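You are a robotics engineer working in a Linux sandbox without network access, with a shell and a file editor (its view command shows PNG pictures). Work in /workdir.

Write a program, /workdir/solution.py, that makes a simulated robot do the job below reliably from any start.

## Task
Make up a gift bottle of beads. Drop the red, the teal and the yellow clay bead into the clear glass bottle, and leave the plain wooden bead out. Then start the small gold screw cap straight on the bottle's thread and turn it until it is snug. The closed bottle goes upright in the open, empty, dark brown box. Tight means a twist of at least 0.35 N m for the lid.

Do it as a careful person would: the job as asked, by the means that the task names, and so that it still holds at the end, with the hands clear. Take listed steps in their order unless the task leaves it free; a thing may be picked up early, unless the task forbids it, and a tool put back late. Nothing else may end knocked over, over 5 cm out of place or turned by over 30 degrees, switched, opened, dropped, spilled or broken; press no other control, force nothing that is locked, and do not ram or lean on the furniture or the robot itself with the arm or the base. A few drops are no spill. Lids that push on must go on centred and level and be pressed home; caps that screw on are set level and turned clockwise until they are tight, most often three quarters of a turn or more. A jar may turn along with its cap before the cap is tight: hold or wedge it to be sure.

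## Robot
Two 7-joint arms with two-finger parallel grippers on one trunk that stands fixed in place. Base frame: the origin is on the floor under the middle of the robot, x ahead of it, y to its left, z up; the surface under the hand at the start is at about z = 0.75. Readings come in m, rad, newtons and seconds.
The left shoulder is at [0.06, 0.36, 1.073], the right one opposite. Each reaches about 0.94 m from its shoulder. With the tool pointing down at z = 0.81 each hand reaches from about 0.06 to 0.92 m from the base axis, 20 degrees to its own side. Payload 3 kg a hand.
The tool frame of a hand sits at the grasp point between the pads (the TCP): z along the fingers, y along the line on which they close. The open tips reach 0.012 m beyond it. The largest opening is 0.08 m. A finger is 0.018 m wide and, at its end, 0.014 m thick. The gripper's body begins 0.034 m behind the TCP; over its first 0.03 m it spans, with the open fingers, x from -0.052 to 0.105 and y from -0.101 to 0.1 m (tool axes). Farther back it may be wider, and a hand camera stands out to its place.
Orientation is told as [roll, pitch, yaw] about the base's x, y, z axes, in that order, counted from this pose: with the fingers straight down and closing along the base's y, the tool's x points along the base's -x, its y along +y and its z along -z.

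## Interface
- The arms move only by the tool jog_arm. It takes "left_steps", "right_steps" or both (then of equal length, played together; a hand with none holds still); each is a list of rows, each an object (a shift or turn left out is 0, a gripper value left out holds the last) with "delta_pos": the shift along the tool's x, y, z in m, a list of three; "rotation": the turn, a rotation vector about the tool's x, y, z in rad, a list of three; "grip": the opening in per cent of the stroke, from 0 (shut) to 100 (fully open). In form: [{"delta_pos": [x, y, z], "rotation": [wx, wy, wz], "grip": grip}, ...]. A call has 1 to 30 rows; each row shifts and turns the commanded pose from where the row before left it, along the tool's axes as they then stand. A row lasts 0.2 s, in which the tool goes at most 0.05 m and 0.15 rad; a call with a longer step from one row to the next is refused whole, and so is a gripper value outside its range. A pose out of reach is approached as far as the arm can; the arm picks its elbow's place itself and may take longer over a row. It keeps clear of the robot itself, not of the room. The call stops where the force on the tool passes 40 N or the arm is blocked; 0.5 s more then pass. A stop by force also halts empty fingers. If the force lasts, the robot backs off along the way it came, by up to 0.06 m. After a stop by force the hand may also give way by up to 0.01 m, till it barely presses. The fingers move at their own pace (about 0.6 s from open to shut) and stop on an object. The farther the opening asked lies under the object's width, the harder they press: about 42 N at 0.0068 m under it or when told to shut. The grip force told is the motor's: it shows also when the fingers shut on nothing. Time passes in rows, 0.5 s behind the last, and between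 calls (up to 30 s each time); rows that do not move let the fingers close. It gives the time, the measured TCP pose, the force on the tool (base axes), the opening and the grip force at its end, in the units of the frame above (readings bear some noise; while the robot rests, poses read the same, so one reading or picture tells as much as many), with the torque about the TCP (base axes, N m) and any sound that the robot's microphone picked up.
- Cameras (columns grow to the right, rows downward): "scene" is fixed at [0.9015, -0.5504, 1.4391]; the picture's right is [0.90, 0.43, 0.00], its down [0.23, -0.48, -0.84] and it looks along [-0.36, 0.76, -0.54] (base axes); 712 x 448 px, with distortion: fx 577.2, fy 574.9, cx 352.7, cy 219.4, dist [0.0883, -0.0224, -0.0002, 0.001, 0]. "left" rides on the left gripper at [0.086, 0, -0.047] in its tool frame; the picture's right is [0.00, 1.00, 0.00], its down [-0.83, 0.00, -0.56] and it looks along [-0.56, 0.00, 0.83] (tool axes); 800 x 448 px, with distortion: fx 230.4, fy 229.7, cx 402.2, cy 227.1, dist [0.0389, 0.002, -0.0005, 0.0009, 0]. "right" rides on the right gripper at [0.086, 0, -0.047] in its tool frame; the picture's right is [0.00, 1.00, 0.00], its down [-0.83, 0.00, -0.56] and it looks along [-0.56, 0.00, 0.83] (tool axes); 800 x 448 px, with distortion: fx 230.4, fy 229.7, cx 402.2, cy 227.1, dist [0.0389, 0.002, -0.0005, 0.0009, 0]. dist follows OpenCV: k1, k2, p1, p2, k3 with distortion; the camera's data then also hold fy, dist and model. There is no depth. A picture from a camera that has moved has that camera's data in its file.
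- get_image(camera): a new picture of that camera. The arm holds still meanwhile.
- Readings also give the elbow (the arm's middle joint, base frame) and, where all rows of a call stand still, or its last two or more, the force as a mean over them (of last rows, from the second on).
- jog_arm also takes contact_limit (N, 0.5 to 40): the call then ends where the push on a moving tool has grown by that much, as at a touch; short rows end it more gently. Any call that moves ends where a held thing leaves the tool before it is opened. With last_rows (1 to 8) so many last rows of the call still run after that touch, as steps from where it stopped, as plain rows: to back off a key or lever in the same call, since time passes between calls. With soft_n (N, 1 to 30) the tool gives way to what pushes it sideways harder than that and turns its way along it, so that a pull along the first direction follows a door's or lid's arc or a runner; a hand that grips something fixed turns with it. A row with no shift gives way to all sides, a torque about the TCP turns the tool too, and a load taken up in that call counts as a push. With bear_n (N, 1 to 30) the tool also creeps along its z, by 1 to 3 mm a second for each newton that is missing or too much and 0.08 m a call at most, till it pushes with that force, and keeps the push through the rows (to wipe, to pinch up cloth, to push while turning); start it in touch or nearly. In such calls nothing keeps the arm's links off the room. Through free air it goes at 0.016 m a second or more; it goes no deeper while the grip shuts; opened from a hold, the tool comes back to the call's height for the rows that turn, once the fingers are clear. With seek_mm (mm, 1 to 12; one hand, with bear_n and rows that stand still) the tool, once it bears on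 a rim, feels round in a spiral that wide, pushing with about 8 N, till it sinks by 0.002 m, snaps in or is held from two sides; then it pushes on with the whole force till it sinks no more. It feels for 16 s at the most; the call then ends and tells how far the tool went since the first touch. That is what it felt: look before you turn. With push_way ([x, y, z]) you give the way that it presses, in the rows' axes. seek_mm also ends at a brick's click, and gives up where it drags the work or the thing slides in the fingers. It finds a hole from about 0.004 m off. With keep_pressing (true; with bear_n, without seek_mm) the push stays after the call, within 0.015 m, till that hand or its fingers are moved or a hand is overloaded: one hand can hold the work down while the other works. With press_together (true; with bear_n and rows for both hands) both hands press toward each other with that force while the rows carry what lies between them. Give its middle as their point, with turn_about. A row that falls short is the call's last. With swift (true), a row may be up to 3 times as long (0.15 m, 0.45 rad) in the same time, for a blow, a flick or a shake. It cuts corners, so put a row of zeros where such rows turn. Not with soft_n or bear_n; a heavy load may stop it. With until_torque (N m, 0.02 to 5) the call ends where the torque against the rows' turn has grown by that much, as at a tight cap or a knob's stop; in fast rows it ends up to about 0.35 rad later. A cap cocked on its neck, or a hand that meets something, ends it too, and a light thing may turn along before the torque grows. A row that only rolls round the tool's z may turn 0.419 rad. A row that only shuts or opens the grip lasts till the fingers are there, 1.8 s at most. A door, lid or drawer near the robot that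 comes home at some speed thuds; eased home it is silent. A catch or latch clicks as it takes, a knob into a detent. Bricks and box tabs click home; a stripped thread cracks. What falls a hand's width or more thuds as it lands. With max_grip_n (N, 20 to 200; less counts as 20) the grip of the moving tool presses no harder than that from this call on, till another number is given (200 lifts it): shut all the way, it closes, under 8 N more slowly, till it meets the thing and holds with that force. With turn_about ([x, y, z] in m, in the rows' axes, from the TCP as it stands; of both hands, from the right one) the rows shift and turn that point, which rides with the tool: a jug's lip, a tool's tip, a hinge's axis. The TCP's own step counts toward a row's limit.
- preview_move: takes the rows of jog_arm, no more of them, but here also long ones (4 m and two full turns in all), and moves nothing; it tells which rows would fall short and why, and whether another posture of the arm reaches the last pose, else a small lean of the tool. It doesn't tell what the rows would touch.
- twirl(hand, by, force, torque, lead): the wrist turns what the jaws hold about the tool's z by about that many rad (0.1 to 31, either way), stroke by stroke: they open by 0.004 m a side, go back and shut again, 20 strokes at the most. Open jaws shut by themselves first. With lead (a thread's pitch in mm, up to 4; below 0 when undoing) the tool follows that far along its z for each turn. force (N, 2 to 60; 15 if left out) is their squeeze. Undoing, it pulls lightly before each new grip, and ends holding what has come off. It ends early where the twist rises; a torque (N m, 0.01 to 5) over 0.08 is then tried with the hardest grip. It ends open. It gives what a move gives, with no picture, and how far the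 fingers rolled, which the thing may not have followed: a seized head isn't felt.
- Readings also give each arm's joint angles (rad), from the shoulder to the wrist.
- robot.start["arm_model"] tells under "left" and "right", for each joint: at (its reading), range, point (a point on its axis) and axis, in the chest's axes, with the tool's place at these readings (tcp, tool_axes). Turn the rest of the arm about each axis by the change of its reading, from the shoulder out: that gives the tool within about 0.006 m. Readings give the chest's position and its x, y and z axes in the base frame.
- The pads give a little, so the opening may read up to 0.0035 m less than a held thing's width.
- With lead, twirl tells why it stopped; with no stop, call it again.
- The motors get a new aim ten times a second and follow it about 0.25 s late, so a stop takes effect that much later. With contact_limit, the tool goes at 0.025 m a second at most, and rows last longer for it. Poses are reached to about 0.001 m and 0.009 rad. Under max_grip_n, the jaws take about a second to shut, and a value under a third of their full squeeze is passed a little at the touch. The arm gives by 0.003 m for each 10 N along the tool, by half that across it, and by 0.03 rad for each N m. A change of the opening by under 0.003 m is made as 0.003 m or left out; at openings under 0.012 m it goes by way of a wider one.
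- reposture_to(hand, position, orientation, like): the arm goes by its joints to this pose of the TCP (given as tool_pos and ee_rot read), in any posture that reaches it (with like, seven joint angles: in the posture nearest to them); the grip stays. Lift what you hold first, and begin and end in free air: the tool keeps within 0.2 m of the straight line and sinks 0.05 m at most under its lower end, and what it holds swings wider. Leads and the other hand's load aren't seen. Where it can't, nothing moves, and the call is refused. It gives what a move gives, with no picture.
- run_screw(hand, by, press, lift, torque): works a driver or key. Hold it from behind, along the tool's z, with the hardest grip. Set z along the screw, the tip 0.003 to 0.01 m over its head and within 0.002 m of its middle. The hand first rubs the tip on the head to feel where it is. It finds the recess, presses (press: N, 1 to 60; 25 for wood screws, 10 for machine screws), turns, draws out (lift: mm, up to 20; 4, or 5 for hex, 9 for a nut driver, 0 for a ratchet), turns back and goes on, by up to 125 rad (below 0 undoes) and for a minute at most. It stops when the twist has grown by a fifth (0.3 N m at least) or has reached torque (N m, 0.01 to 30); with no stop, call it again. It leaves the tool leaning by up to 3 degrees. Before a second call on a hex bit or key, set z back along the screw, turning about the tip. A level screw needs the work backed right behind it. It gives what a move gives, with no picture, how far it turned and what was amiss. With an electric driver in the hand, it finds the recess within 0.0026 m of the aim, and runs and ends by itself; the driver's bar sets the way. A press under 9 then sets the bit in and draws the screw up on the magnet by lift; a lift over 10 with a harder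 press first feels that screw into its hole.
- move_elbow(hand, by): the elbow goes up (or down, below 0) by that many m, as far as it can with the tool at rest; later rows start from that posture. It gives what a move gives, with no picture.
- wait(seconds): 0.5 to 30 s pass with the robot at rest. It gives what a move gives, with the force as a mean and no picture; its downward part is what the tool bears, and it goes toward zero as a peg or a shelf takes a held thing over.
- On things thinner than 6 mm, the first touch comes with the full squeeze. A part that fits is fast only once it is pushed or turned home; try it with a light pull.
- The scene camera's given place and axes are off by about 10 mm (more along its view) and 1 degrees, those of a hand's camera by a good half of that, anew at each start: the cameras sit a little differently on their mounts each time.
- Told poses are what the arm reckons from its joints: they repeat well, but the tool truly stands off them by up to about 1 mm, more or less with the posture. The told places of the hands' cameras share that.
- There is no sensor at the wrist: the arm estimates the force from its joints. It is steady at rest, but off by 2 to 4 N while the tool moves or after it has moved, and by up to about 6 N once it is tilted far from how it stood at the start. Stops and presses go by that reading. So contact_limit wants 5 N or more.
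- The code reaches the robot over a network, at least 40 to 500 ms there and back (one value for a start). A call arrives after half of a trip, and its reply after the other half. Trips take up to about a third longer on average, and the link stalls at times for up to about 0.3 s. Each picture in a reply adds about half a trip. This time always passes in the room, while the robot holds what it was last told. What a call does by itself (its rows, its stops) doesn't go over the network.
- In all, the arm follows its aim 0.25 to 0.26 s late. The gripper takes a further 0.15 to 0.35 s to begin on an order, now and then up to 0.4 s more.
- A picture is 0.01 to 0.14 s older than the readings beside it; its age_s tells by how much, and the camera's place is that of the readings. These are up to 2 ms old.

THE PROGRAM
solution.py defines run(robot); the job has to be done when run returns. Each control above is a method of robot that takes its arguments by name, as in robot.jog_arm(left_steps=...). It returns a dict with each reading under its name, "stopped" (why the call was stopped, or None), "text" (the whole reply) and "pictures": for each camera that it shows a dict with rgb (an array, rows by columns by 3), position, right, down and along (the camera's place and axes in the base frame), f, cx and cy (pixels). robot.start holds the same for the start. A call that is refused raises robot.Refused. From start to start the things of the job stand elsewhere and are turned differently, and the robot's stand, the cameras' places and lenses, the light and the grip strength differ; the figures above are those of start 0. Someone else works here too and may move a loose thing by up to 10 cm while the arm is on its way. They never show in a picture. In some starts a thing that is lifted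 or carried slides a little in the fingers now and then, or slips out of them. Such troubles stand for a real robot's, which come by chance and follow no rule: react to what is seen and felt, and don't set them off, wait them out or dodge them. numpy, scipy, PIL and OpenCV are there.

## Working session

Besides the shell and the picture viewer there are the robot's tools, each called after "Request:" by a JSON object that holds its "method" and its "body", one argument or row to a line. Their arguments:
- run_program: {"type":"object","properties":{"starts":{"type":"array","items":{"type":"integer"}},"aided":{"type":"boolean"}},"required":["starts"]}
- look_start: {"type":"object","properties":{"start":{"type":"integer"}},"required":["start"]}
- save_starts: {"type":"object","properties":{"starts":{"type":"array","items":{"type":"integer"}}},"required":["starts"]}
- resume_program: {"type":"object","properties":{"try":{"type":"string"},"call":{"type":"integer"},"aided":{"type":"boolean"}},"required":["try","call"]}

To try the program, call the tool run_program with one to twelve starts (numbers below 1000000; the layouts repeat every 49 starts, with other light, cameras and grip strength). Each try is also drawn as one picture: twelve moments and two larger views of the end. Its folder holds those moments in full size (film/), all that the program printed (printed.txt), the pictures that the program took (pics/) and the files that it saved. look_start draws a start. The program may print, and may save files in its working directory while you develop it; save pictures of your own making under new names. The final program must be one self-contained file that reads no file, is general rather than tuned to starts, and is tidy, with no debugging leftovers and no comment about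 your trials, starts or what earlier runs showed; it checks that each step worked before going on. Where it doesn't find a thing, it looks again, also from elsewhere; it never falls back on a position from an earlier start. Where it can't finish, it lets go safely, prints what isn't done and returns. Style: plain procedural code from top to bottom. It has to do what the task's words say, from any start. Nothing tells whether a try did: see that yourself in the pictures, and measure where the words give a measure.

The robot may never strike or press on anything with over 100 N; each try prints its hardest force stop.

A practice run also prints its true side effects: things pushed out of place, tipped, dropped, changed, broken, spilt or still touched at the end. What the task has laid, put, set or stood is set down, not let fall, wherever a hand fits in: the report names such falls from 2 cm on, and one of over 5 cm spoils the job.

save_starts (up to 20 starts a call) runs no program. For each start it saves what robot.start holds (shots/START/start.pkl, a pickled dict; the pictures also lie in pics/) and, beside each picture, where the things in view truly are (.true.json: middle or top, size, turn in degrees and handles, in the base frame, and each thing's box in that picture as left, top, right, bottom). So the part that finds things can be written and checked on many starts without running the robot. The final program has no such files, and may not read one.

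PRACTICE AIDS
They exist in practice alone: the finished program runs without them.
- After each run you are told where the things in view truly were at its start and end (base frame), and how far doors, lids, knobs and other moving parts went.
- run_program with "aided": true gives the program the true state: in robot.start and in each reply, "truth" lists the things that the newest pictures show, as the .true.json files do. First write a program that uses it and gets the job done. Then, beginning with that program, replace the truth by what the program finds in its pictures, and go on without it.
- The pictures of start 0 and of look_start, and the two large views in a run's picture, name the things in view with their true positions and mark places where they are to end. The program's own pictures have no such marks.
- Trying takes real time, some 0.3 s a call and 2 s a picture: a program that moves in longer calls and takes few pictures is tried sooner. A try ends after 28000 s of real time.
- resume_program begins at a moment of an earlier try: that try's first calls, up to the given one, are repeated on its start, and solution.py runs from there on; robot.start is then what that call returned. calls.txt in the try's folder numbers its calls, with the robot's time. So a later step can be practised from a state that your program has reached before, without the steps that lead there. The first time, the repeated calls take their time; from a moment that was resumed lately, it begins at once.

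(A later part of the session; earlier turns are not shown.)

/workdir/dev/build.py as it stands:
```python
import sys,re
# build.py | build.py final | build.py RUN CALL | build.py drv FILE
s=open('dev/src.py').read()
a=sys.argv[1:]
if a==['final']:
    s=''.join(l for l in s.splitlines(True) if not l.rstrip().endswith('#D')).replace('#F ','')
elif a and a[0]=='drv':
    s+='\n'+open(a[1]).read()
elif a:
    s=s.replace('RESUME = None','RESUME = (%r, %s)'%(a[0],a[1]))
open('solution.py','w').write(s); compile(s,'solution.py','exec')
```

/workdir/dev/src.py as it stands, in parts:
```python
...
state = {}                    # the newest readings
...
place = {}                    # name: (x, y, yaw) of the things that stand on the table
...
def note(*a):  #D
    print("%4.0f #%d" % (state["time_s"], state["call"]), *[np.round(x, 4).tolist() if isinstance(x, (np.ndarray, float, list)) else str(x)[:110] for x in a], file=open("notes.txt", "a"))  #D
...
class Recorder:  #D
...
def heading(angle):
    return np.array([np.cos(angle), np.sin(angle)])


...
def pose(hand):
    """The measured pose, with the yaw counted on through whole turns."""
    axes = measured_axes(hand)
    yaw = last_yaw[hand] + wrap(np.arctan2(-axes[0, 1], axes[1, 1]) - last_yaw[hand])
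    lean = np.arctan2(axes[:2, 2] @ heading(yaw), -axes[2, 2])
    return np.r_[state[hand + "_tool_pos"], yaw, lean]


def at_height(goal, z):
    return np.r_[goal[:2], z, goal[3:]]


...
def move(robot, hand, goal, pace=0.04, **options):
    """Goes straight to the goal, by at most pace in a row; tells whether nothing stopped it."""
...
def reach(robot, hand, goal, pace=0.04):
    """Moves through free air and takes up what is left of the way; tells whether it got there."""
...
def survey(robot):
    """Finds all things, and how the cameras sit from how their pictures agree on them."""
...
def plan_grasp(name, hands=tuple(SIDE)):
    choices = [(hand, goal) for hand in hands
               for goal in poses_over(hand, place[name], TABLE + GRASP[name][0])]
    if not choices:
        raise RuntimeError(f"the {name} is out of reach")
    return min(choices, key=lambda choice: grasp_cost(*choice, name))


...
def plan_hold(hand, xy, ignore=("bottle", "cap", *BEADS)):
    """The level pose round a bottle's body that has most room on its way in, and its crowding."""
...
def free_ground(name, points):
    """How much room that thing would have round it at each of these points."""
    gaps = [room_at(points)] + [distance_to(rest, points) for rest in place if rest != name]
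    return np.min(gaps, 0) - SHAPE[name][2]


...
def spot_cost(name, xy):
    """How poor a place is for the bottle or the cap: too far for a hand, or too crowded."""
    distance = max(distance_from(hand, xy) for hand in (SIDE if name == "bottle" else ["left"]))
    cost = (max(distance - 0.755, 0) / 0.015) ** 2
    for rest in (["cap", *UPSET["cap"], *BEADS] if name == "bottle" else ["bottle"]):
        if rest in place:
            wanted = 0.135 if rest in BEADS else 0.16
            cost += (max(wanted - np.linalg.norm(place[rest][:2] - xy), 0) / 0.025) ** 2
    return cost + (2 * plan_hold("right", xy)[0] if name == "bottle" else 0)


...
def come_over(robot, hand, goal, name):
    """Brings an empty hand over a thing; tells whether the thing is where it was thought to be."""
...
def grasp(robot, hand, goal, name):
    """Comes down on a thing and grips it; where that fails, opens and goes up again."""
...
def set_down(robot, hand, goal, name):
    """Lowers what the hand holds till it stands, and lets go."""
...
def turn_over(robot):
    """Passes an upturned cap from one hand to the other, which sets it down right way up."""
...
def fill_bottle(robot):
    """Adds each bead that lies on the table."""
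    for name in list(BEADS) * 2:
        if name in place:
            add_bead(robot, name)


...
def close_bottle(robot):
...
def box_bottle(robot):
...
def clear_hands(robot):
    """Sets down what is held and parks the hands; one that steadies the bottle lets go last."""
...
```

Request:
{"method": "run_program", "body": {
  "starts": [730,731,734,707,725,710,107,45],
  "aided": true
}}

```text
start 730: the program ran to its end; ended at 515 s after 298 calls; force stops 0; side effects: none; picture: runs/084_start730/film.png
truly, at the start (base frame, m): clay bead middle [0.702, 0.044, 0.758], turned -56.0 degrees; gift bottle middle [0.554, 0.125, 0.814], turned -84.0 degrees; clay bead middle [0.602, -0.378, 0.758], turned 106.0 degrees; clay bead middle [0.673, -0.425, 0.758], turned -126.0 degrees; kraft gift box inside top [0.725, 0.452, 0.752], turned 64.0 degrees; lid middle [0.67, 0.1, 0.758], turned 0.0 degrees; wood bead middle [0.59, -0.28, 0.758], turned 0.0 degrees; wooden plaque middle [0.815, 0.215, 0.756], turned -90.0 degrees
truly, at the end (base frame, m): clay bead middle [0.719, 0.468, 0.764], turned 4.0 degrees; gift bottle middle [0.725, 0.451, 0.816], turned -82.0 degrees; clay bead middle [0.718, 0.448, 0.766], turned 117.0 degrees; clay bead middle [0.743, 0.447, 0.764], turned -116.0 degrees; kraft gift box inside top [0.725, 0.452, 0.752], turned 64.0 degrees; lid middle [0.725, 0.451, 0.875], turned 50.0 degrees; wood bead middle [0.59, -0.28, 0.758], turned 0.0 degrees; kraft gift box middle [0.725, 0.452, 0.765], turned 64.0 degrees
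truly, parts that move: glue gun trigger slides from 0 (shut) to 14 (open) mm: -0 at the start, -0 to -0 on the way, -0 at the end; roller embosser folder turns from 0 (shut) to 110 (open) degrees: -0 at the start, -0 to -0 on the way, -0 at the end; roller embosser plate slides from 0 (shut) to 250 (open) mm: 0 at the start, 0 to 0 on the way, 0 at the end; roller embosser roller bearing slides from 0 (shut) to 5 (open) mm: -0 at the start, -0 to -0 on the way, -0 at the end; roller embosser roller turns from 0 (shut) to 360 (open) degrees: -0 at the start, -0 to -0 on the way, -0 at the end; glue gun base power switch turns from -7 (shut) to 7 (open) degrees: -7 at the start, -7 to -7 on the way, -7 at the end; resin lamp start button slides from 0 (shut) to 2 (open) mm: -0 at the start, -0 to -0 on the way, -0 at the end; resin lamp power switch turns from -7 (shut) to 7 (open) degrees: -7 at the start, -7 to -7 on the way, -7 at the end
done

start 731: the program ran to its end; ended at 492 s after 259 calls; force stops 0; side effects: none; picture: runs/084_start731/film.png
truly, at the start (base frame, m): clay bead middle [0.583, -0.109, 0.758], turned 126.0 degrees; gift bottle middle [0.725, -0.22, 0.814], turned -83.0 degrees; clay bead middle [0.617, -0.289, 0.758], turned 135.0 degrees; clay bead middle [0.527, -0.106, 0.758], turned -168.0 degrees; kraft gift box inside top [0.647, 0.2, 0.752], turned 3.0 degrees; wood bead middle [0.59, -0.33, 0.758], turned 0.0 degrees; lid middle [0.67, 0.05, 0.758], turned 0.0 degrees; kraft gift box middle [0.647, 0.2, 0.765], turned 3.0 degrees; gift tag middle [0.83, -0.395, 0.751], turned -90.0 degrees
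truly, at the end (base frame, m): clay bead middle [0.649, 0.184, 0.764], turned 37.0 degrees; gift bottle middle [0.645, 0.2, 0.816], turned -80.0 degrees; clay bead middle [0.646, 0.218, 0.766], turned -157.0 degrees; clay bead middle [0.661, 0.204, 0.766], turned 172.0 degrees; kraft gift box inside top [0.647, 0.2, 0.752], turned 3.0 degrees; lid middle [0.645, 0.2, 0.875], turned -163.0 degrees; wood bead middle [0.59, -0.33, 0.758], turned 0.0 degrees; kraft gift box middle [0.647, 0.2, 0.765], turned 3.0 degrees
truly, parts that move: glue gun trigger slides from 0 (shut) to 14 (open) mm: -0 at the start, -0 to -0 on the way, -0 at the end
done

start 734: the program ran to its end; ended at 390 s after 237 calls; force stops 0; side effects: none; picture: runs/084_start734/film.png
truly, at the start (base frame, m): clay bead middle [0.73, -0.146, 0.758], turned -149.0 degrees; gift bottle middle [0.646, -0.271, 0.814], turned 47.0 degrees; clay bead middle [0.569, -0.345, 0.758], turned -131.0 degrees; clay bead middle [0.608, -0.179, 0.758], turned 64.0 degrees; kraft gift box inside top [0.588, 0.244, 0.752], turned 79.0 degrees; kraft gift box middle [0.588, 0.244, 0.765], turned 79.0 degrees; lid middle [0.67, 0.0, 0.758], turned 0.0 degrees; wooden plaque middle [0.815, 0.115, 0.756], turned -90.0 degrees; separated paint bottle middle [0.895, 0.15, 0.8], turned -90.0 degrees; separated paint bottle middle [0.94, 0.2, 0.8], turned -90.0 degrees; wood bead middle [0.59, -0.38, 0.758], turned 0.0 degrees; filled resin mould middle [0.82, 0.37, 0.758], turned -90.0 degrees
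truly, at the end (base frame, m): clay bead middle [0.6, 0.26, 0.764], turned -167.0 degrees; gift bottle middle [0.589, 0.247, 0.816], turned 44.0 degrees; clay bead middle [0.598, 0.236, 0.766], turned 97.0 degrees; clay bead middle [0.582, 0.254, 0.766], turned -114.0 degrees; kraft gift box inside top [0.588, 0.244, 0.752], turned 79.0 degrees; lid middle [0.589, 0.247, 0.875], turned -71.0 degrees; wood bead middle [0.59, -0.38, 0.758], turned 0.0 degrees; kraft gift box middle [0.588, 0.244, 0.765], turned 79.0 degrees
truly, parts that move: paint shaker power switch turns from -7 (shut) to 7 (open) degrees: -7 at the start, -7 to -7 on the way, -7 at the end; glue gun base power switch turns from -7 (shut) to 7 (open) degrees: -7 at the start, -7 to -7 on the way, -7 at the end
done

start 707: the program ran to its end; ended at 435 s after 241 calls; force stops 0; side effects: none; picture: runs/084_start707/film.png
truly, at the start (base frame, m): clay bead middle [0.61, 0.233, 0.758], turned 12.0 degrees; gift bottle middle [0.745, -0.05, 0.814], turned -175.0 degrees; clay bead middle [0.584, -0.219, 0.758], turned -161.0 degrees; clay bead middle [0.677, -0.203, 0.758], turned 115.0 degrees; kraft gift box inside top [0.65, 0.425, 0.752], turned 151.0 degrees; kraft gift box middle [0.65, 0.425, 0.765], turned 151.0 degrees; wood bead middle [0.64, -0.28, 0.758], turned 0.0 degrees
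truly, at the end (base frame, m): clay bead middle [0.662, 0.417, 0.764], turned -22.0 degrees; gift bottle middle [0.65, 0.426, 0.816], turned -173.0 degrees; clay bead middle [0.634, 0.422, 0.766], turned 84.0 degrees; clay bead middle [0.648, 0.439, 0.766], turned 113.0 degrees; kraft gift box inside top [0.65, 0.425, 0.752], turned 151.0 degrees; lid middle [0.65, 0.426, 0.875], turned 160.0 degrees; kraft gift box middle [0.65, 0.425, 0.765], turned 151.0 degrees; wood bead middle [0.64, -0.28, 0.758], turned 0.0 degrees
done

start 725: the program ran to its end; ended at 336 s after 196 calls; force stops 0; side effects: none; picture: runs/084_start725/film.png
truly, at the start (base frame, m): clay bead middle [0.566, 0.178, 0.758], turned -118.0 degrees; gift bottle middle [0.624, -0.091, 0.814], turned -160.0 degrees; clay bead middle [0.584, -0.295, 0.758], turned -51.0 degrees; clay bead middle [0.701, -0.275, 0.758], turned 155.0 degrees; kraft gift box inside top [0.664, 0.295, 0.752], turned -48.0 degrees; wood bead middle [0.59, -0.33, 0.758], turned 0.0 degrees; kraft gift box middle [0.664, 0.295, 0.765], turned -48.0 degrees; lid middle [0.67, 0.05, 0.758], turned 0.0 degrees
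truly, at the end (base frame, m): clay bead middle [0.653, 0.305, 0.764], turned -115.0 degrees; gift bottle middle [0.665, 0.295, 0.816], turned -160.0 degrees; clay bead middle [0.66, 0.284, 0.764], turned 53.0 degrees; clay bead middle [0.682, 0.288, 0.766], turned 26.0 degrees; kraft gift box inside top [0.664, 0.295, 0.752], turned -48.0 degrees; lid middle [0.665, 0.295, 0.875], turned -143.0 degrees; wood bead middle [0.59, -0.33, 0.758], turned 0.0 degrees; kraft gift box middle [0.664, 0.295, 0.765], turned -48.0 degrees
truly, parts that move: glue gun trigger slides from 0 (shut) to 14 (open) mm: -0 at the start, -0 to -0 on the way, -0 at the end; resin lamp start button slides from 0 (shut) to 2 (open) mm: -0 at the start, -0 to -0 on the way, -0 at the end
done

start 710: the program ran to its end; ended at 393 s after 211 calls; force stops 0; side effects: none; picture: runs/084_start710/film.png
truly, at the start (base frame, m): clay bead middle [0.698, -0.062, 0.758], turned -27.0 degrees; gift bottle middle [0.628, -0.122, 0.814], turned 179.0 degrees; clay bead middle [0.617, -0.346, 0.758], turned 93.0 degrees; clay bead middle [0.646, -0.448, 0.758], turned -173.0 degrees; kraft gift box inside top [0.663, 0.142, 0.752], turned 62.0 degrees; wood bead middle [0.64, -0.38, 0.758], turned 0.0 degrees; kraft gift box middle [0.663, 0.142, 0.765], turned 62.0 degrees
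truly, at the end (base frame, m): clay bead middle [0.666, 0.139, 0.764], turned 85.0 degrees; gift bottle middle [0.664, 0.14, 0.816], turned 179.0 degrees; clay bead middle [0.666, 0.12, 0.766], turned -175.0 degrees; clay bead middle [0.656, 0.157, 0.766], turned 178.0 degrees; kraft gift box inside top [0.663, 0.142, 0.752], turned 62.0 degrees; wood bead middle [0.64, -0.38, 0.758], turned 0.0 degrees; lid middle [0.664, 0.14, 0.875], turned 82.0 degrees
truly, parts that move: roller embosser folder turns from 0 (shut) to 110 (open) degrees: -0 at the start, -0 to -0 on the way, -0 at the end; roller embosser plate slides from 0 (shut) to 250 (open) mm: 0 at the start, 0 to 0 on the way, 0 at the end
done

start 107: the program ran to its end; ended at 352 s after 213 calls; force stops 0; side effects: none; picture: runs/084_start107/film.png
truly, at the start (base frame, m): clay bead middle [0.541, -0.032, 0.758], turned 75.0 degrees; gift bottle middle [0.744, 0.022, 0.814], turned 77.0 degrees; clay bead middle [0.749, -0.045, 0.758], turned -98.0 degrees; clay bead middle [0.718, -0.405, 0.758], turned 120.0 degrees; kraft gift box inside top [0.585, 0.28, 0.752], turned -87.0 degrees; kraft gift box middle [0.585, 0.28, 0.765], turned -87.0 degrees; lid middle [0.67, 0.05, 0.758], turned 0.0 degrees; wood bead middle [0.59, -0.33, 0.758], turned 0.0 degrees
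truly, at the end (base frame, m): clay bead middle [0.601, 0.274, 0.764], turned 95.0 degrees; gift bottle middle [0.585, 0.281, 0.816], turned 77.0 degrees; clay bead middle [0.569, 0.289, 0.764], turned -153.0 degrees; clay bead middle [0.576, 0.269, 0.764], turned -77.0 degrees; kraft gift box inside top [0.585, 0.28, 0.752], turned -87.0 degrees; lid middle [0.585, 0.281, 0.875], turned 77.0 degrees; wood bead middle [0.59, -0.33, 0.758], turned 0.0 degrees; kraft gift box middle [0.585, 0.28, 0.765], turned -87.0 degrees
truly, parts that move: glue gun trigger slides from 0 (shut) to 14 (open) mm: -0 at the start, -0 to -0 on the way, -0 at the end; glue gun base power switch turns from -7 (shut) to 7 (open) degrees: -7 at the start, -7 to -7 on the way, -7 at the end; roller embosser folder turns from 0 (shut) to 110 (open) degrees: -0 at the start, -0 to -0 on the way, -0 at the end; roller embosser plate slides from 0 (shut) to 250 (open) mm: 0 at the start, 0 to 0 on the way, 0 at the end; roller embosser roller bearing slides from 0 (shut) to 5 (open) mm: -0 at the start, -0 to -0 on the way, -0 at the end; roller embosser roller turns from 0 (shut) to 360 (open) degrees: -0 at the start, -0 to -0 on the way, -0 at the end
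done

start 45: the program ran to its end; ended at 385 s after 263 calls; force stops 0; side effects: none; picture: runs/084_start45/film.png
truly, at the start (base frame, m): clay bead middle [0.583, -0.109, 0.758], turned 126.0 degrees; gift bottle middle [0.725, -0.22, 0.814], turned -83.0 degrees; clay bead middle [0.617, -0.289, 0.758], turned 135.0 degrees; clay bead middle [0.527, -0.106, 0.758], turned -168.0 degrees; kraft gift box inside top [0.647, 0.2, 0.752], turned 3.0 degrees; kraft gift box middle [0.647, 0.2, 0.765], turned 3.0 degrees; wood bead middle [0.59, -0.33, 0.758], turned 0.0 degrees; lid middle [0.67, 0.05, 0.758], turned 0.0 degrees
truly, at the end (base frame, m): clay bead middle [0.653, 0.208, 0.764], turned 96.0 degrees; gift bottle middle [0.647, 0.2, 0.816], turned -90.0 degrees; clay bead middle [0.651, 0.187, 0.764], turned 26.0 degrees; clay bead middle [0.634, 0.198, 0.766], turned 163.0 degrees; kraft gift box inside top [0.647, 0.2, 0.752], turned 3.0 degrees; lid middle [0.647, 0.2, 0.875], turned -159.0 degrees; wood bead middle [0.59, -0.33, 0.758], turned 0.0 degrees; kraft gift box middle [0.647, 0.2, 0.765], turned 3.0 degrees
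truly, parts that move: glue gun trigger slides from 0 (shut) to 14 (open) mm: -0 at the start, -0 to -0 on the way, -0 at the end
done
```

```bash
cd /workdir; for r in runs/084_*; do echo "== $r"; grep -E "LOST|MISS|FAILED|SHORT|STOP|CLINGS|REPOSTURE|found|seek|box down|box under|unscrewed|turned|DETOUR|shift|stood" $r/notes.txt | cut -c1-150; done
```

```text
== runs/084_start107
  70 #43 shift bottle to [0.578, -0.16] lift 0.016
 259 #157 seek [0.5782, -0.159, 0.8859, 0.811, 0.0] -9.6 stopped in row 3 (left hand): it sank and bears again, or is held from two sides; the command
 291 #173 turned 4.4402
 330 #198 box under [-0.5, 2.5] 0.3728
 334 #199 box down 0 [-0.0003, 0.0002, 0.0027, 0.0006, -0.001] stopped in row 9 (left hand): the force on the tool changed by as much as was asked; th
 343 #207 box under [-0.5, 4.5] 0.3999
 351 #212 REPOSTURE left [-0.379, -0.518, 0.246, 2.494, 0.136, 1.155, -0.222] 349.3 [-0.058, -0.504, -0.042, 2.499, -0.017, 1.145, -0.087] [0.4495, 0.
== runs/084_start45
  65 #46 shift bottle to [0.563, 0.11] lift 0.016
 129 #92 shift bottle to [0.653, -0.1] lift 0.016
 329 #221 turned 4.2764
 366 #248 box under [0.5, 0.5] 0.3765
 369 #249 box down 0 [0.0002, -0.0003, 0.0032, -0.0048, 0.0] stopped in row 9 (left hand): the force on the tool changed by as much as was asked; the 
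 378 #258 box under [-3.0, -1.5] 0.3922
 384 #262 REPOSTURE left [0.401, -0.557, -0.443, 2.485, -0.251, 1.185, 0.115] 382.8 [-0.04, -0.503, -0.058, 2.498, -0.028, 1.147, -0.079] [0.4499, 0.3
== runs/084_start707
  70 #40 shift bottle to [0.684, -0.055] lift 0.016
 320 #178 seek [0.6842, -0.0564, 0.8827, 0.995, 0.002] -9.9 None [0.2, 2.6, 6.8]
 369 #203 turned 4.3707
 414 #227 box under [-0.5, 0.5] 0.366
 417 #228 box down 0 [0.0007, 0.0004, 0.0027, -0.0026, 0.0] stopped in row 9 (left hand): the force on the tool changed by as much as was asked; the c
 428 #236 box under [-4.0, 2.0] 0.4019
== runs/084_start710
  71 #41 shift bottle to [0.611, -0.145] lift 0.016
 144 #83 REPOSTURE left [0.44, -0.572, -0.478, 2.491, -0.276, 1.185, 0.133] 141.8 [-0.038, -0.504, -0.056, 2.499, -0.03, 1.147, -0.079] [0.4498, 0.399
 287 #155 seek [0.6118, -0.144, 0.8834, 0.854, 0.01] -9.6 stopped in row 3 (left hand): it sank and bears again, or is held from two sides; the comman
 327 #173 turned 4.4375
 368 #197 box under [-1.0, 0.5] 0.4014
 372 #198 box down 0 [0.0007, -0.0005, 0.0019, 0.0016, 0.001] stopped in row 9 (left hand): the force on the tool changed by as much as was asked; the
 382 #206 box under [-4.0, -2.5] 0.41
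 392 #210 REPOSTURE left [0.424, -0.564, -0.466, 2.489, -0.26, 1.182, 0.124] 389.9 [-0.033, -0.504, -0.061, 2.498, -0.037, 1.147, -0.072] [0.45, 0.400
== runs/084_start725
 277 #159 turned 4.2618
 295 #170 REPOSTURE right [-0.367, -0.513, 0.236, 2.491, 0.127, 1.161, -0.209] 293.6 [-0.035, -0.504, -0.058, 2.498, -0.035, 1.147, -0.068] [0.4501, -
 318 #184 box under [-1.0, 1.0] 0.3626
 321 #185 box down 0 [0.0003, 0.0002, 0.0019, -0.0029, 0.005] stopped in row 9 (left hand): the force on the tool changed by as much as was asked; the
 330 #192 box under [-2.5, 1.0] 0.3805
== runs/084_start730
  76 #44 shift bottle to [0.668, -0.085] lift 0.016
 252 #144 STOP left stopped in row 7 (left hand): the held thing left the tool; the commanded pose is now the measured one
 252 #144 LOST cap [0.6753, 0.1076, 0.9302, 0.307, 0.005]
 371 #208 seek [0.6636, -0.0865, 0.8836, 0.969, -0.005] -9.2 stopped in row 3 (left hand): it sank and bears again, or is held from two sides; the com
 449 #258 turned 4.348
 495 #285 box under [-0.0, -0.5] 0.3003
 498 #286 box down 0 [-0.0004, -0.0006, 0.0015, -0.006, -0.004] stopped in row 9 (left hand): the force on the tool changed by as much as was asked; t
 508 #293 box under [-1.0, -1.5] 0.318
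== runs/084_start731
  74 #40 shift bottle to [0.563, 0.11] lift 0.016
 152 #83 shift bottle to [0.653, -0.1] lift 0.016
 194 #107 shift bottle to [0.653, -0.1] lift 0.016
 384 #199 seek [0.658, -0.0994, 0.8839, 0.941, -0.0] -8.6 None [-10.0, -0.4, 10.2]
 426 #219 turned 4.4337
 468 #244 box under [0.5, 0.0] 0.3802
 472 #245 box down 0 [0.0, -0.0002, 0.0018, -0.0009, -0.004] stopped in row 9 (left hand): the force on the tool changed by as much as was asked; the 
 482 #253 box under [-1.0, -2.5] 0.3833
 491 #258 REPOSTURE left [0.403, -0.562, -0.445, 2.492, -0.257, 1.175, 0.124] 489.2 [-0.037, -0.504, -0.058, 2.499, -0.035, 1.145, -0.07] [0.4502, 0.4
== runs/084_start734
  68 #43 shift bottle to [0.565, 0.11] lift 0.047
 115 #69 GRASP FAILED red bead [0.7304, -0.147, 0.7645, 0.304, 0.002] None
 287 #170 seek [0.5645, 0.1098, 0.888, 1.143, 0.003] -9.3 stopped in row 3 (left hand): it sank and bears again, or is held from two sides; the comman
 335 #198 turned 4.3737
 374 #226 box under [-0.5, 0.5] 0.3132
 377 #227 box down 0 [0.0002, -0.0003, 0.0016, -0.0011, -0.003] stopped in row 9 (left hand): the force on the tool changed by as much as was asked; t
 385 #234 box under [1.5, 0.5] 0.3423
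```

```bash
cd /workdir; python - <<'E'
s=open('dev/src.py').read()
def rep(a,b):
    global s
    assert s.count(a)==1,a
    s=s.replace(a,b)
rep('''    return cost + (2 * plan_hold("right", xy)[0] if name == "bottle" else 0)
''','''    if name == "bottle":
        return cost + 2 * plan_hold("right", xy)[0]
    return cost + (max(0.025 - free_ground(name, xy), 0) / 0.006) ** 2
''')
open('dev/src.py','w').write(s)
open('dev/d15.py','w').write('''
def put(robot, hand, name, xy, yaw=None):
    goal = plan_grasp(name, [hand])[1]
    if yaw is not None: goal[3:] = yaw, 0
    come_over(robot, hand, goal, name); goal[:2] = place[name][:2]
    there = np.r_[xy, goal[2:]]
    grasp(robot, hand, goal, name); move(robot, hand, at_height(goal, goal[2] + 0.04), pace=0.01)
    reach(robot, hand, at_height(there, goal[2] + 0.04), pace=0.015); place[name][:2] = pose(hand)[:2]
    set_down(robot, hand, there, name); note("STAGED", name, place[name])
def run(robot):
    warnings.filterwarnings("ignore", "All-NaN slice")
    robot = Recorder(robot); state.update(robot.start); state["call"] = 0
    survey(robot)
    note("cap room", float(free_ground("cap", place["cap"][:2])), float(spot_cost("cap", place["cap"][:2])))
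    try:
        fill_bottle(robot)
        if place["box"][1] < 0.26:
            place["upturned cap"] = place.pop("cap"); turn_over(robot)
            cap = place.pop("cap"); way = place["bottle"][:2] - cap[:2]
            put(robot, "right", "bottle", cap[:2] + 0.06 * way / np.linalg.norm(way))
            place["cap"] = cap
        else:
            b = place["box"]; n = heading(b[2] + np.pi / 2); n = n * np.sign(n @ (place["cap"][:2] - b[:2]))
            put(robot, "left", "cap", b[:2] + 0.061 * n, (b[2] - np.pi / 2 + 1.8) % np.pi - 1.8)
        close_bottle(robot); box_bottle(robot); print("done")
    except RuntimeError as e: print(e)
    pickle.dump(robot.replies, open("replies.pkl", "wb"))
    clear_hands(robot)
''')
E
python dev/build.py drv dev/d15.py
```

```text
(no output)
```

Request:
{"method": "run_program", "body": {
  "starts": [738,735,740,744],
  "aided": true
}}

```text
start 738: the program ran to its end; ended at 842 s after 493 calls; force stops 0; side effects: none; picture: runs/085_start738/film.png
truly, at the start (base frame, m): clay bead middle [0.604, -0.156, 0.758], turned -33.0 degrees; gift bottle middle [0.624, -0.056, 0.814], turned -56.0 degrees; clay bead middle [0.565, -0.164, 0.758], turned 167.0 degrees; clay bead middle [0.68, -0.149, 0.758], turned 39.0 degrees; kraft gift box inside top [0.617, 0.254, 0.752], turned 121.0 degrees; wood bead middle [0.59, -0.33, 0.758], turned 0.0 degrees; kraft gift box middle [0.617, 0.254, 0.765], turned 121.0 degrees
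truly, at the end (base frame, m): clay bead middle [0.632, 0.249, 0.764], turned -96.0 degrees; gift bottle middle [0.618, 0.258, 0.816], turned -57.0 degrees; clay bead middle [0.63, 0.269, 0.764], turned -167.0 degrees; clay bead middle [0.612, 0.244, 0.764], turned 40.0 degrees; kraft gift box inside top [0.617, 0.254, 0.752], turned 121.0 degrees; lid middle [0.618, 0.258, 0.875], turned 48.0 degrees; wood bead middle [0.59, -0.33, 0.758], turned 0.0 degrees; kraft gift box middle [0.617, 0.254, 0.765], turned 121.0 degrees
truly, parts that move: glue gun trigger slides from 0 (shut) to 14 (open) mm: -0 at the start, -0 to -0 on the way, -0 at the end
done

start 735: the program ran to its end; ended at 764 s after 423 calls; force stops 0; side effects: none; picture: runs/085_start735/film.png
truly, at the start (base frame, m): clay bead middle [0.732, 0.126, 0.758], turned -141.0 degrees; gift bottle middle [0.837, 0.016, 0.814], turned 98.0 degrees; clay bead middle [0.616, -0.017, 0.758], turned -131.0 degrees; clay bead middle [0.659, -0.024, 0.758], turned -32.0 degrees; kraft gift box inside top [0.619, 0.176, 0.752], turned 91.0 degrees; kraft gift box middle [0.619, 0.176, 0.765], turned 91.0 degrees; wood bead middle [0.59, -0.33, 0.758], turned 0.0 degrees
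truly, at the end (base frame, m): clay bead middle [0.607, 0.172, 0.764], turned -114.0 degrees; gift bottle middle [0.621, 0.174, 0.816], turned 97.0 degrees; clay bead middle [0.619, 0.191, 0.766], turned -17.0 degrees; clay bead middle [0.631, 0.169, 0.766], turned 87.0 degrees; kraft gift box inside top [0.619, 0.176, 0.752], turned 91.0 degrees; lid middle [0.621, 0.174, 0.875], turned 67.0 degrees; wood bead middle [0.59, -0.33, 0.758], turned 0.0 degrees; kraft gift box middle [0.619, 0.176, 0.765], turned 91.0 degrees
truly, parts that move: glue gun trigger slides from 0 (shut) to 14 (open) mm: -0 at the start, -0 to -0 on the way, -0 at the end; glue gun base power switch turns from -7 (shut) to 7 (open) degrees: -7 at the start, -7 to -7 on the way, -7 at the end
done

start 740: the program ran to its end; ended at 532 s after 268 calls; force stops 0; side effects: none; picture: runs/085_start740/film.png
truly, at the start (base frame, m): clay bead middle [0.79, 0.079, 0.758], turned 58.0 degrees; gift bottle middle [0.598, -0.095, 0.814], turned 85.0 degrees; clay bead middle [0.758, -0.192, 0.758], turned 157.0 degrees; clay bead middle [0.776, -0.331, 0.758], turned 26.0 degrees; kraft gift box inside top [0.584, 0.334, 0.752], turned -113.0 degrees; wood bead middle [0.59, -0.33, 0.758], turned 0.0 degrees; lid middle [0.67, 0.05, 0.758], turned 0.0 degrees; kraft gift box middle [0.584, 0.334, 0.765], turned -113.0 degrees
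truly, at the end (base frame, m): clay bead middle [0.575, 0.325, 0.764], turned 67.0 degrees; gift bottle middle [0.583, 0.332, 0.816], turned 88.0 degrees; clay bead middle [0.601, 0.329, 0.766], turned 77.0 degrees; clay bead middle [0.572, 0.347, 0.766], turned 171.0 degrees; kraft gift box inside top [0.584, 0.334, 0.752], turned -113.0 degrees; lid middle [0.583, 0.332, 0.875], turned 85.0 degrees; kraft gift box middle [0.584, 0.334, 0.765], turned -113.0 degrees; wood bead middle [0.59, -0.33, 0.758], turned 0.0 degrees
truly, parts that move: glue gun trigger slides from 0 (shut) to 14 (open) mm: -0 at the start, -0 to -0 on the way, -0 at the end; glue gun base power switch turns from -7 (shut) to 7 (open) degrees: -7 at the start, -7 to -7 on the way, -7 at the end; roller embosser plate slides from 0 (shut) to 250 (open) mm: 0 at the start, 0 to 0 on the way, 0 at the end; roller embosser folder turns from 0 (shut) to 110 (open) degrees: -0 at the start, -0 to -0 on the way, -0 at the end; resin lamp start button slides from 0 (shut) to 2 (open) mm: -0 at the start, -0 to -0 on the way, -0 at the end
done

start 744: the program ran to its end; ended at 414 s after 255 calls; force stops 0; side effects: none; picture: runs/085_start744/film.png
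truly, at the start (base frame, m): clay bead middle [0.541, -0.032, 0.758], turned 75.0 degrees; gift bottle middle [0.744, 0.022, 0.814], turned 77.0 degrees; clay bead middle [0.749, -0.045, 0.758], turned -98.0 degrees; clay bead middle [0.718, -0.405, 0.758], turned 120.0 degrees; kraft gift box inside top [0.585, 0.28, 0.752], turned -87.0 degrees; kraft gift box middle [0.585, 0.28, 0.765], turned -87.0 degrees; lid middle [0.67, 0.05, 0.758], turned 0.0 degrees; wooden plaque middle [0.815, 0.165, 0.756], turned -90.0 degrees; separated paint bottle middle [0.895, 0.2, 0.8], turned -90.0 degrees; wood bead middle [0.59, -0.33, 0.758], turned 0.0 degrees; separated paint bottle middle [0.94, 0.25, 0.8], turned -90.0 degrees; filled resin mould middle [0.82, 0.42, 0.758], turned -90.0 degrees
truly, at the end (base frame, m): clay bead middle [0.579, 0.288, 0.764], turned 78.0 degrees; gift bottle middle [0.588, 0.282, 0.816], turned 78.0 degrees; clay bead middle [0.578, 0.267, 0.766], turned -123.0 degrees; clay bead middle [0.599, 0.293, 0.764], turned -145.0 degrees; kraft gift box inside top [0.585, 0.28, 0.752], turned -87.0 degrees; lid middle [0.588, 0.282, 0.875], turned 76.0 degrees; wood bead middle [0.59, -0.33, 0.758], turned 0.0 degrees; kraft gift box middle [0.585, 0.28, 0.765], turned -87.0 degrees
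truly, parts that move: glue gun trigger slides from 0 (shut) to 14 (open) mm: -0 at the start, -0 to -0 on the way, -0 at the end; glue gun base power switch turns from -7 (shut) to 7 (open) degrees: -7 at the start, -7 to -7 on the way, -7 at the end; roller embosser folder turns from 0 (shut) to 110 (open) degrees: -0 at the start, -0 to -0 on the way, -0 at the end; roller embosser plate slides from 0 (shut) to 250 (open) mm: 0 at the start, 0 to 0 on the way, 0 at the end; roller embosser roller bearing slides from 0 (shut) to 5 (open) mm: -0 at the start, -0 to -0 on the way, -0 at the end; roller embosser roller turns from 0 (shut) to 360 (open) degrees: -0 at the start, -0 to -0 on the way, -0 at the end; resin lamp start button slides from 0 (shut) to 2 (open) mm: -0 at the start, -0 to -0 on the way, -0 at the end
done
```

```bash
cd /workdir; for r in runs/085_*; do echo "== $r"; grep -E "LOST|MISS|FAILED|SHORT|STOP|CLINGS|found|STAGED|cap room|grasp .*cap|unscrewed|turned|DETOUR|shift|stood" $r/notes.txt | cut -c1-130; done
```

```text
== runs/085_start735
  47 #36 cap room 0.0442 0.0
  78 #42 shift bottle to [0.595, -0.16] lift 0.016
 218 #122 grasp upturned cap left [0.6698, 0.0502, 0.7655, -0.47, 0.0] gap 0.0382 F 37.7
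 327 #177 STAGED bottle [0.6427, -0.0643, 0.0]
 328 #179 shift bottle to [0.595, -0.16] lift 0.016
 362 #201 MISS cap 0.40
 365 #204 MISS cap 0.33
 368 #208 MISS cap 0.45
 417 #244 found upturned cap [0.6709, -0.0116, 0.0] [0, 8, 0] err [0.9, 0.4]
 447 #253 grasp upturned cap left [0.6709, -0.0116, 0.7655, -0.5465, 0.0] gap 0.0387 F 37.7
 579 #331 found cap [0.67, -0.0121, 0.0] [8, 0, 0] err [0.0, 0.9]
 614 #345 grasp cap left [0.6698, -0.0133, 0.7655, -0.5477, 0.0] gap 0.0385 F 38.1
 632 #351 grasp cap left [0.6697, -0.0139, 0.7655, 1.0231, 0.0] gap 0.0387 F 38.2
 703 #387 turned 4.4801
== runs/085_start738
  44 #37 cap room 0.0624 3.177
  67 #41 shift bottle to [0.563, -0.04] lift 0.016
 109 #63 GRASP FAILED red bead [0.603, -0.1549, 0.7653, 2.417, 0.002] None
 119 #70 shift bottle to [0.563, 0.11] lift 0.016
 211 #129 shift bottle to [0.563, -0.07] lift 0.016
 298 #180 grasp upturned cap left [0.6697, 0.0504, 0.7655, -0.4699, 0.0] gap 0.0382 F 41.7
 397 #231 STAGED bottle [0.6284, 0.0054, 0.0]
 407 #238 shift bottle to [0.638, -0.115] lift 0.016
 453 #267 MISS cap 0.33
 454 #269 MISS cap 0.33
 456 #271 MISS cap 0.35
 459 #275 MISS cap 0.00
 504 #311 found upturned cap [0.668, 0.0497, 0.0] [0, 7, 0] err [-0.0, -0.3]
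 536 #322 grasp upturned cap left [0.668, 0.0497, 0.7655, -0.4719, 0.0] gap 0.0385 F 42.1
 657 #395 found cap [0.6684, 0.0504, 0.0] [9, 1, 0] err [-0.6, 0.4]
 690 #406 grasp cap left [0.6689, 0.0494, 0.7655, -0.4707, 0.0] gap 0.0385 F 41.9
 706 #411 grasp cap left [0.6685, 0.0496, 0.7655, 1.1001, 0.0] gap 0.0385 F 41.8
 781 #451 turned 4.3608
== runs/085_start740
  56 #39 cap room 0.0929 0.0
 220 #110 grasp cap left [0.6686, 0.0506, 0.7655, -0.4191, 0.0] gap 0.0385 F 30.1
 243 #120 STAGED cap [0.6396, 0.3097, 0.0]
 244 #122 shift cap to [0.666, 0.11] lift 0.016
 257 #126 grasp cap left [0.6418, 0.3082, 0.7655, -0.3811, 0.0] gap 0.0385 F 30.0
 319 #159 grasp cap left [0.6645, 0.1111, 0.7655, -0.3908, 0.0] gap 0.0385 F 30.3
 339 #166 grasp cap left [0.6638, 0.1107, 0.7655, 1.18, 0.0] gap 0.0389 F 30.0
 427 #209 turned 4.3314
 471 #234 STOP left stopped in row 5 (left hand): the held thing left the tool; the commanded pose is now the measured one
 471 #234 LOST closed bottle [0.5983, -0.0949, 0.9157, 1.0305, 0.244]
== runs/085_start744
  39 #35 cap room 0.0269 10.2535
  69 #41 shift bottle to [0.578, -0.16] lift 0.016
 195 #121 grasp cap left [0.671, 0.051, 0.7655, 0.04, 0.0] gap 0.0386 F 27.8
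 214 #132 STAGED cap [0.6466, 0.2834, 0.0]
 215 #134 shift cap to [0.668, 0.11] lift 0.016
 226 #138 grasp cap left [0.6473, 0.2851, 0.7655, 0.0665, 0.0] gap 0.0386 F 27.9
 270 #166 grasp cap left [0.6667, 0.1105, 0.7655, -0.3894, 0.0] gap 0.0386 F 28.3
 287 #173 grasp cap left [0.6665, 0.1102, 0.7655, 1.1814, 0.0] gap 0.039 F 28.6
 358 #218 turned 4.5007
```

```bash
cd /workdir; for r in 085_start738 084_start734; do echo "== $r"; grep -B3 -A5 "GRASP FAILED" runs/$r/notes.txt | cut -c1-140; done; echo; grep -A12 "LOST" runs/085_start740/notes.txt | cut -c1-140
```

```text
== 085_start738
  89 #55 see bottle [0.5632, -0.0398, 0.0] s 0.50 d 0.2 err [0.2, 0.2]
  97 #60 see red bead [0.6024, -0.1555, 0.0] s 0.96 d 1.3 err [-1.6, 0.5]
 109 #63 grasp red bead right [0.6024, -0.1555, 0.7645, 2.4202, -0.0] gap 0.0005 F 0.1
 109 #63 GRASP FAILED red bead [0.603, -0.1549, 0.7653, 2.417, 0.002] None
 112 #66 see red bead [0.5395, -0.1039, 0.0] s 0.79 d 81.4 err [-6.5, 0.1]
 119 #70 see bottle [0.5632, -0.0398, 0.0] s 0.51 d 0.0 err [0.2, 0.2]
 119 #70 shift bottle to [0.563, 0.11] lift 0.016
 124 #72 grasp bottle right [0.5632, -0.0398, 0.872, 0.5667, 0.0] gap 0.0341 F 41.8
 131 #77 set down [0.5625, 0.1093, 0.872, 0.5667, 0.0] [0.5633, 0.1101, 0.8731, 0.564, 0.005] stopped in row 4 (right hand): the force on th
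== 084_start734
  97 #61 see bottle [0.5644, 0.11, 0.0] s 0.49 d 0.8 err [0.4, -1.0]
 104 #66 see red bead [0.7313, -0.1468, 0.0] s 0.96 d 0.2 err [1.3, -0.8]
 115 #69 grasp red bead right [0.7313, -0.1468, 0.7645, 0.3072, 0.0] gap 0.0 F 3.6
 115 #69 GRASP FAILED red bead [0.7304, -0.147, 0.7645, 0.304, 0.002] None
 120 #74 see red bead [0.7537, -0.0906, 0.0] s 0.97 d 60.6 err [0.7, -0.6]
 122 #77 see red bead [0.7536, -0.0906, 0.0] s 0.96 d 0.1 err [0.6, -0.6]
 132 #79 grasp red bead right [0.7536, -0.0906, 0.7645, 0.3704, 0.0] gap 0.0198 F 18.3
 138 #84 held red bead ([2.2, 0.3, 7.0], 0)
 138 #84 see bottle [0.5646, 0.1106, 0.0] s 0.49 d 0.6 err [0.6, -0.4]

 471 #234 LOST closed bottle [0.5983, -0.0949, 0.9157, 1.0305, 0.244]
 474 #237 see closed bottle [0.5993, -0.0954, 0.0] s 0.84 d 1.1 err [-0.7, 0.6]
 480 #240 see box [0.583, 0.3331, 1.1617] s 0.72 d 0.2 err [-1.0, -0.9]
 488 #245 see closed bottle [0.5995, -0.0949, 0.0] s 0.83 d 0.6 err [-0.5, 1.1]
 498 #250 grasp closed bottle left [0.5995, -0.0949, 0.8752, 1.0281, 0.25] gap 0.0392 F 30.0
 507 #254 held closed bottle ([15.5, -0.3, 59.2], 0)
 507 #254 box under [-0.0, 0.0] 0.3768
 511 #255 box down 0 [-0.0001, 0.0002, 0.0015, 0.0014, 0.003] stopped in row 9 (left hand): the force on the tool changed by as much as was 
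 521 #261 see closed bottle [0.5832, 0.3344, 0.0] s 0.92 d 1.7 err [0.2, 2.4]
 521 #262 box under [-1.0, -1.0] 0.3899
 530 #267 REPOSTURE left [0.436, -0.567, -0.475, 2.487, -0.271, 1.183, 0.131] 528.4 [-0.037, -0.503, -0.061, 2.498, -0.031, 1.147, -0.079] [
```

```bash
cd /workdir; python dev/build.py final; awk 'length>100' solution.py | wc -l; grep -c "note(\|pickle\|truth\|#D\|#F" solution.py; cp solution.py dev/final_086.py; cp dev/src.py dev/src_086.py; diff dev/final_083.py solution.py; python -m pyflakes solution.py 2>&1 | head
```

```text
0
0
711c711,713
<     return cost + (2 * plan_hold("right", xy)[0] if name == "bottle" else 0)
---
>     if name == "bottle":
>         return cost + 2 * plan_hold("right", xy)[0]
>     return cost + (max(0.025 - free_ground(name, xy), 0) / 0.006) ** 2
python3.13: No module named pyflakes
```

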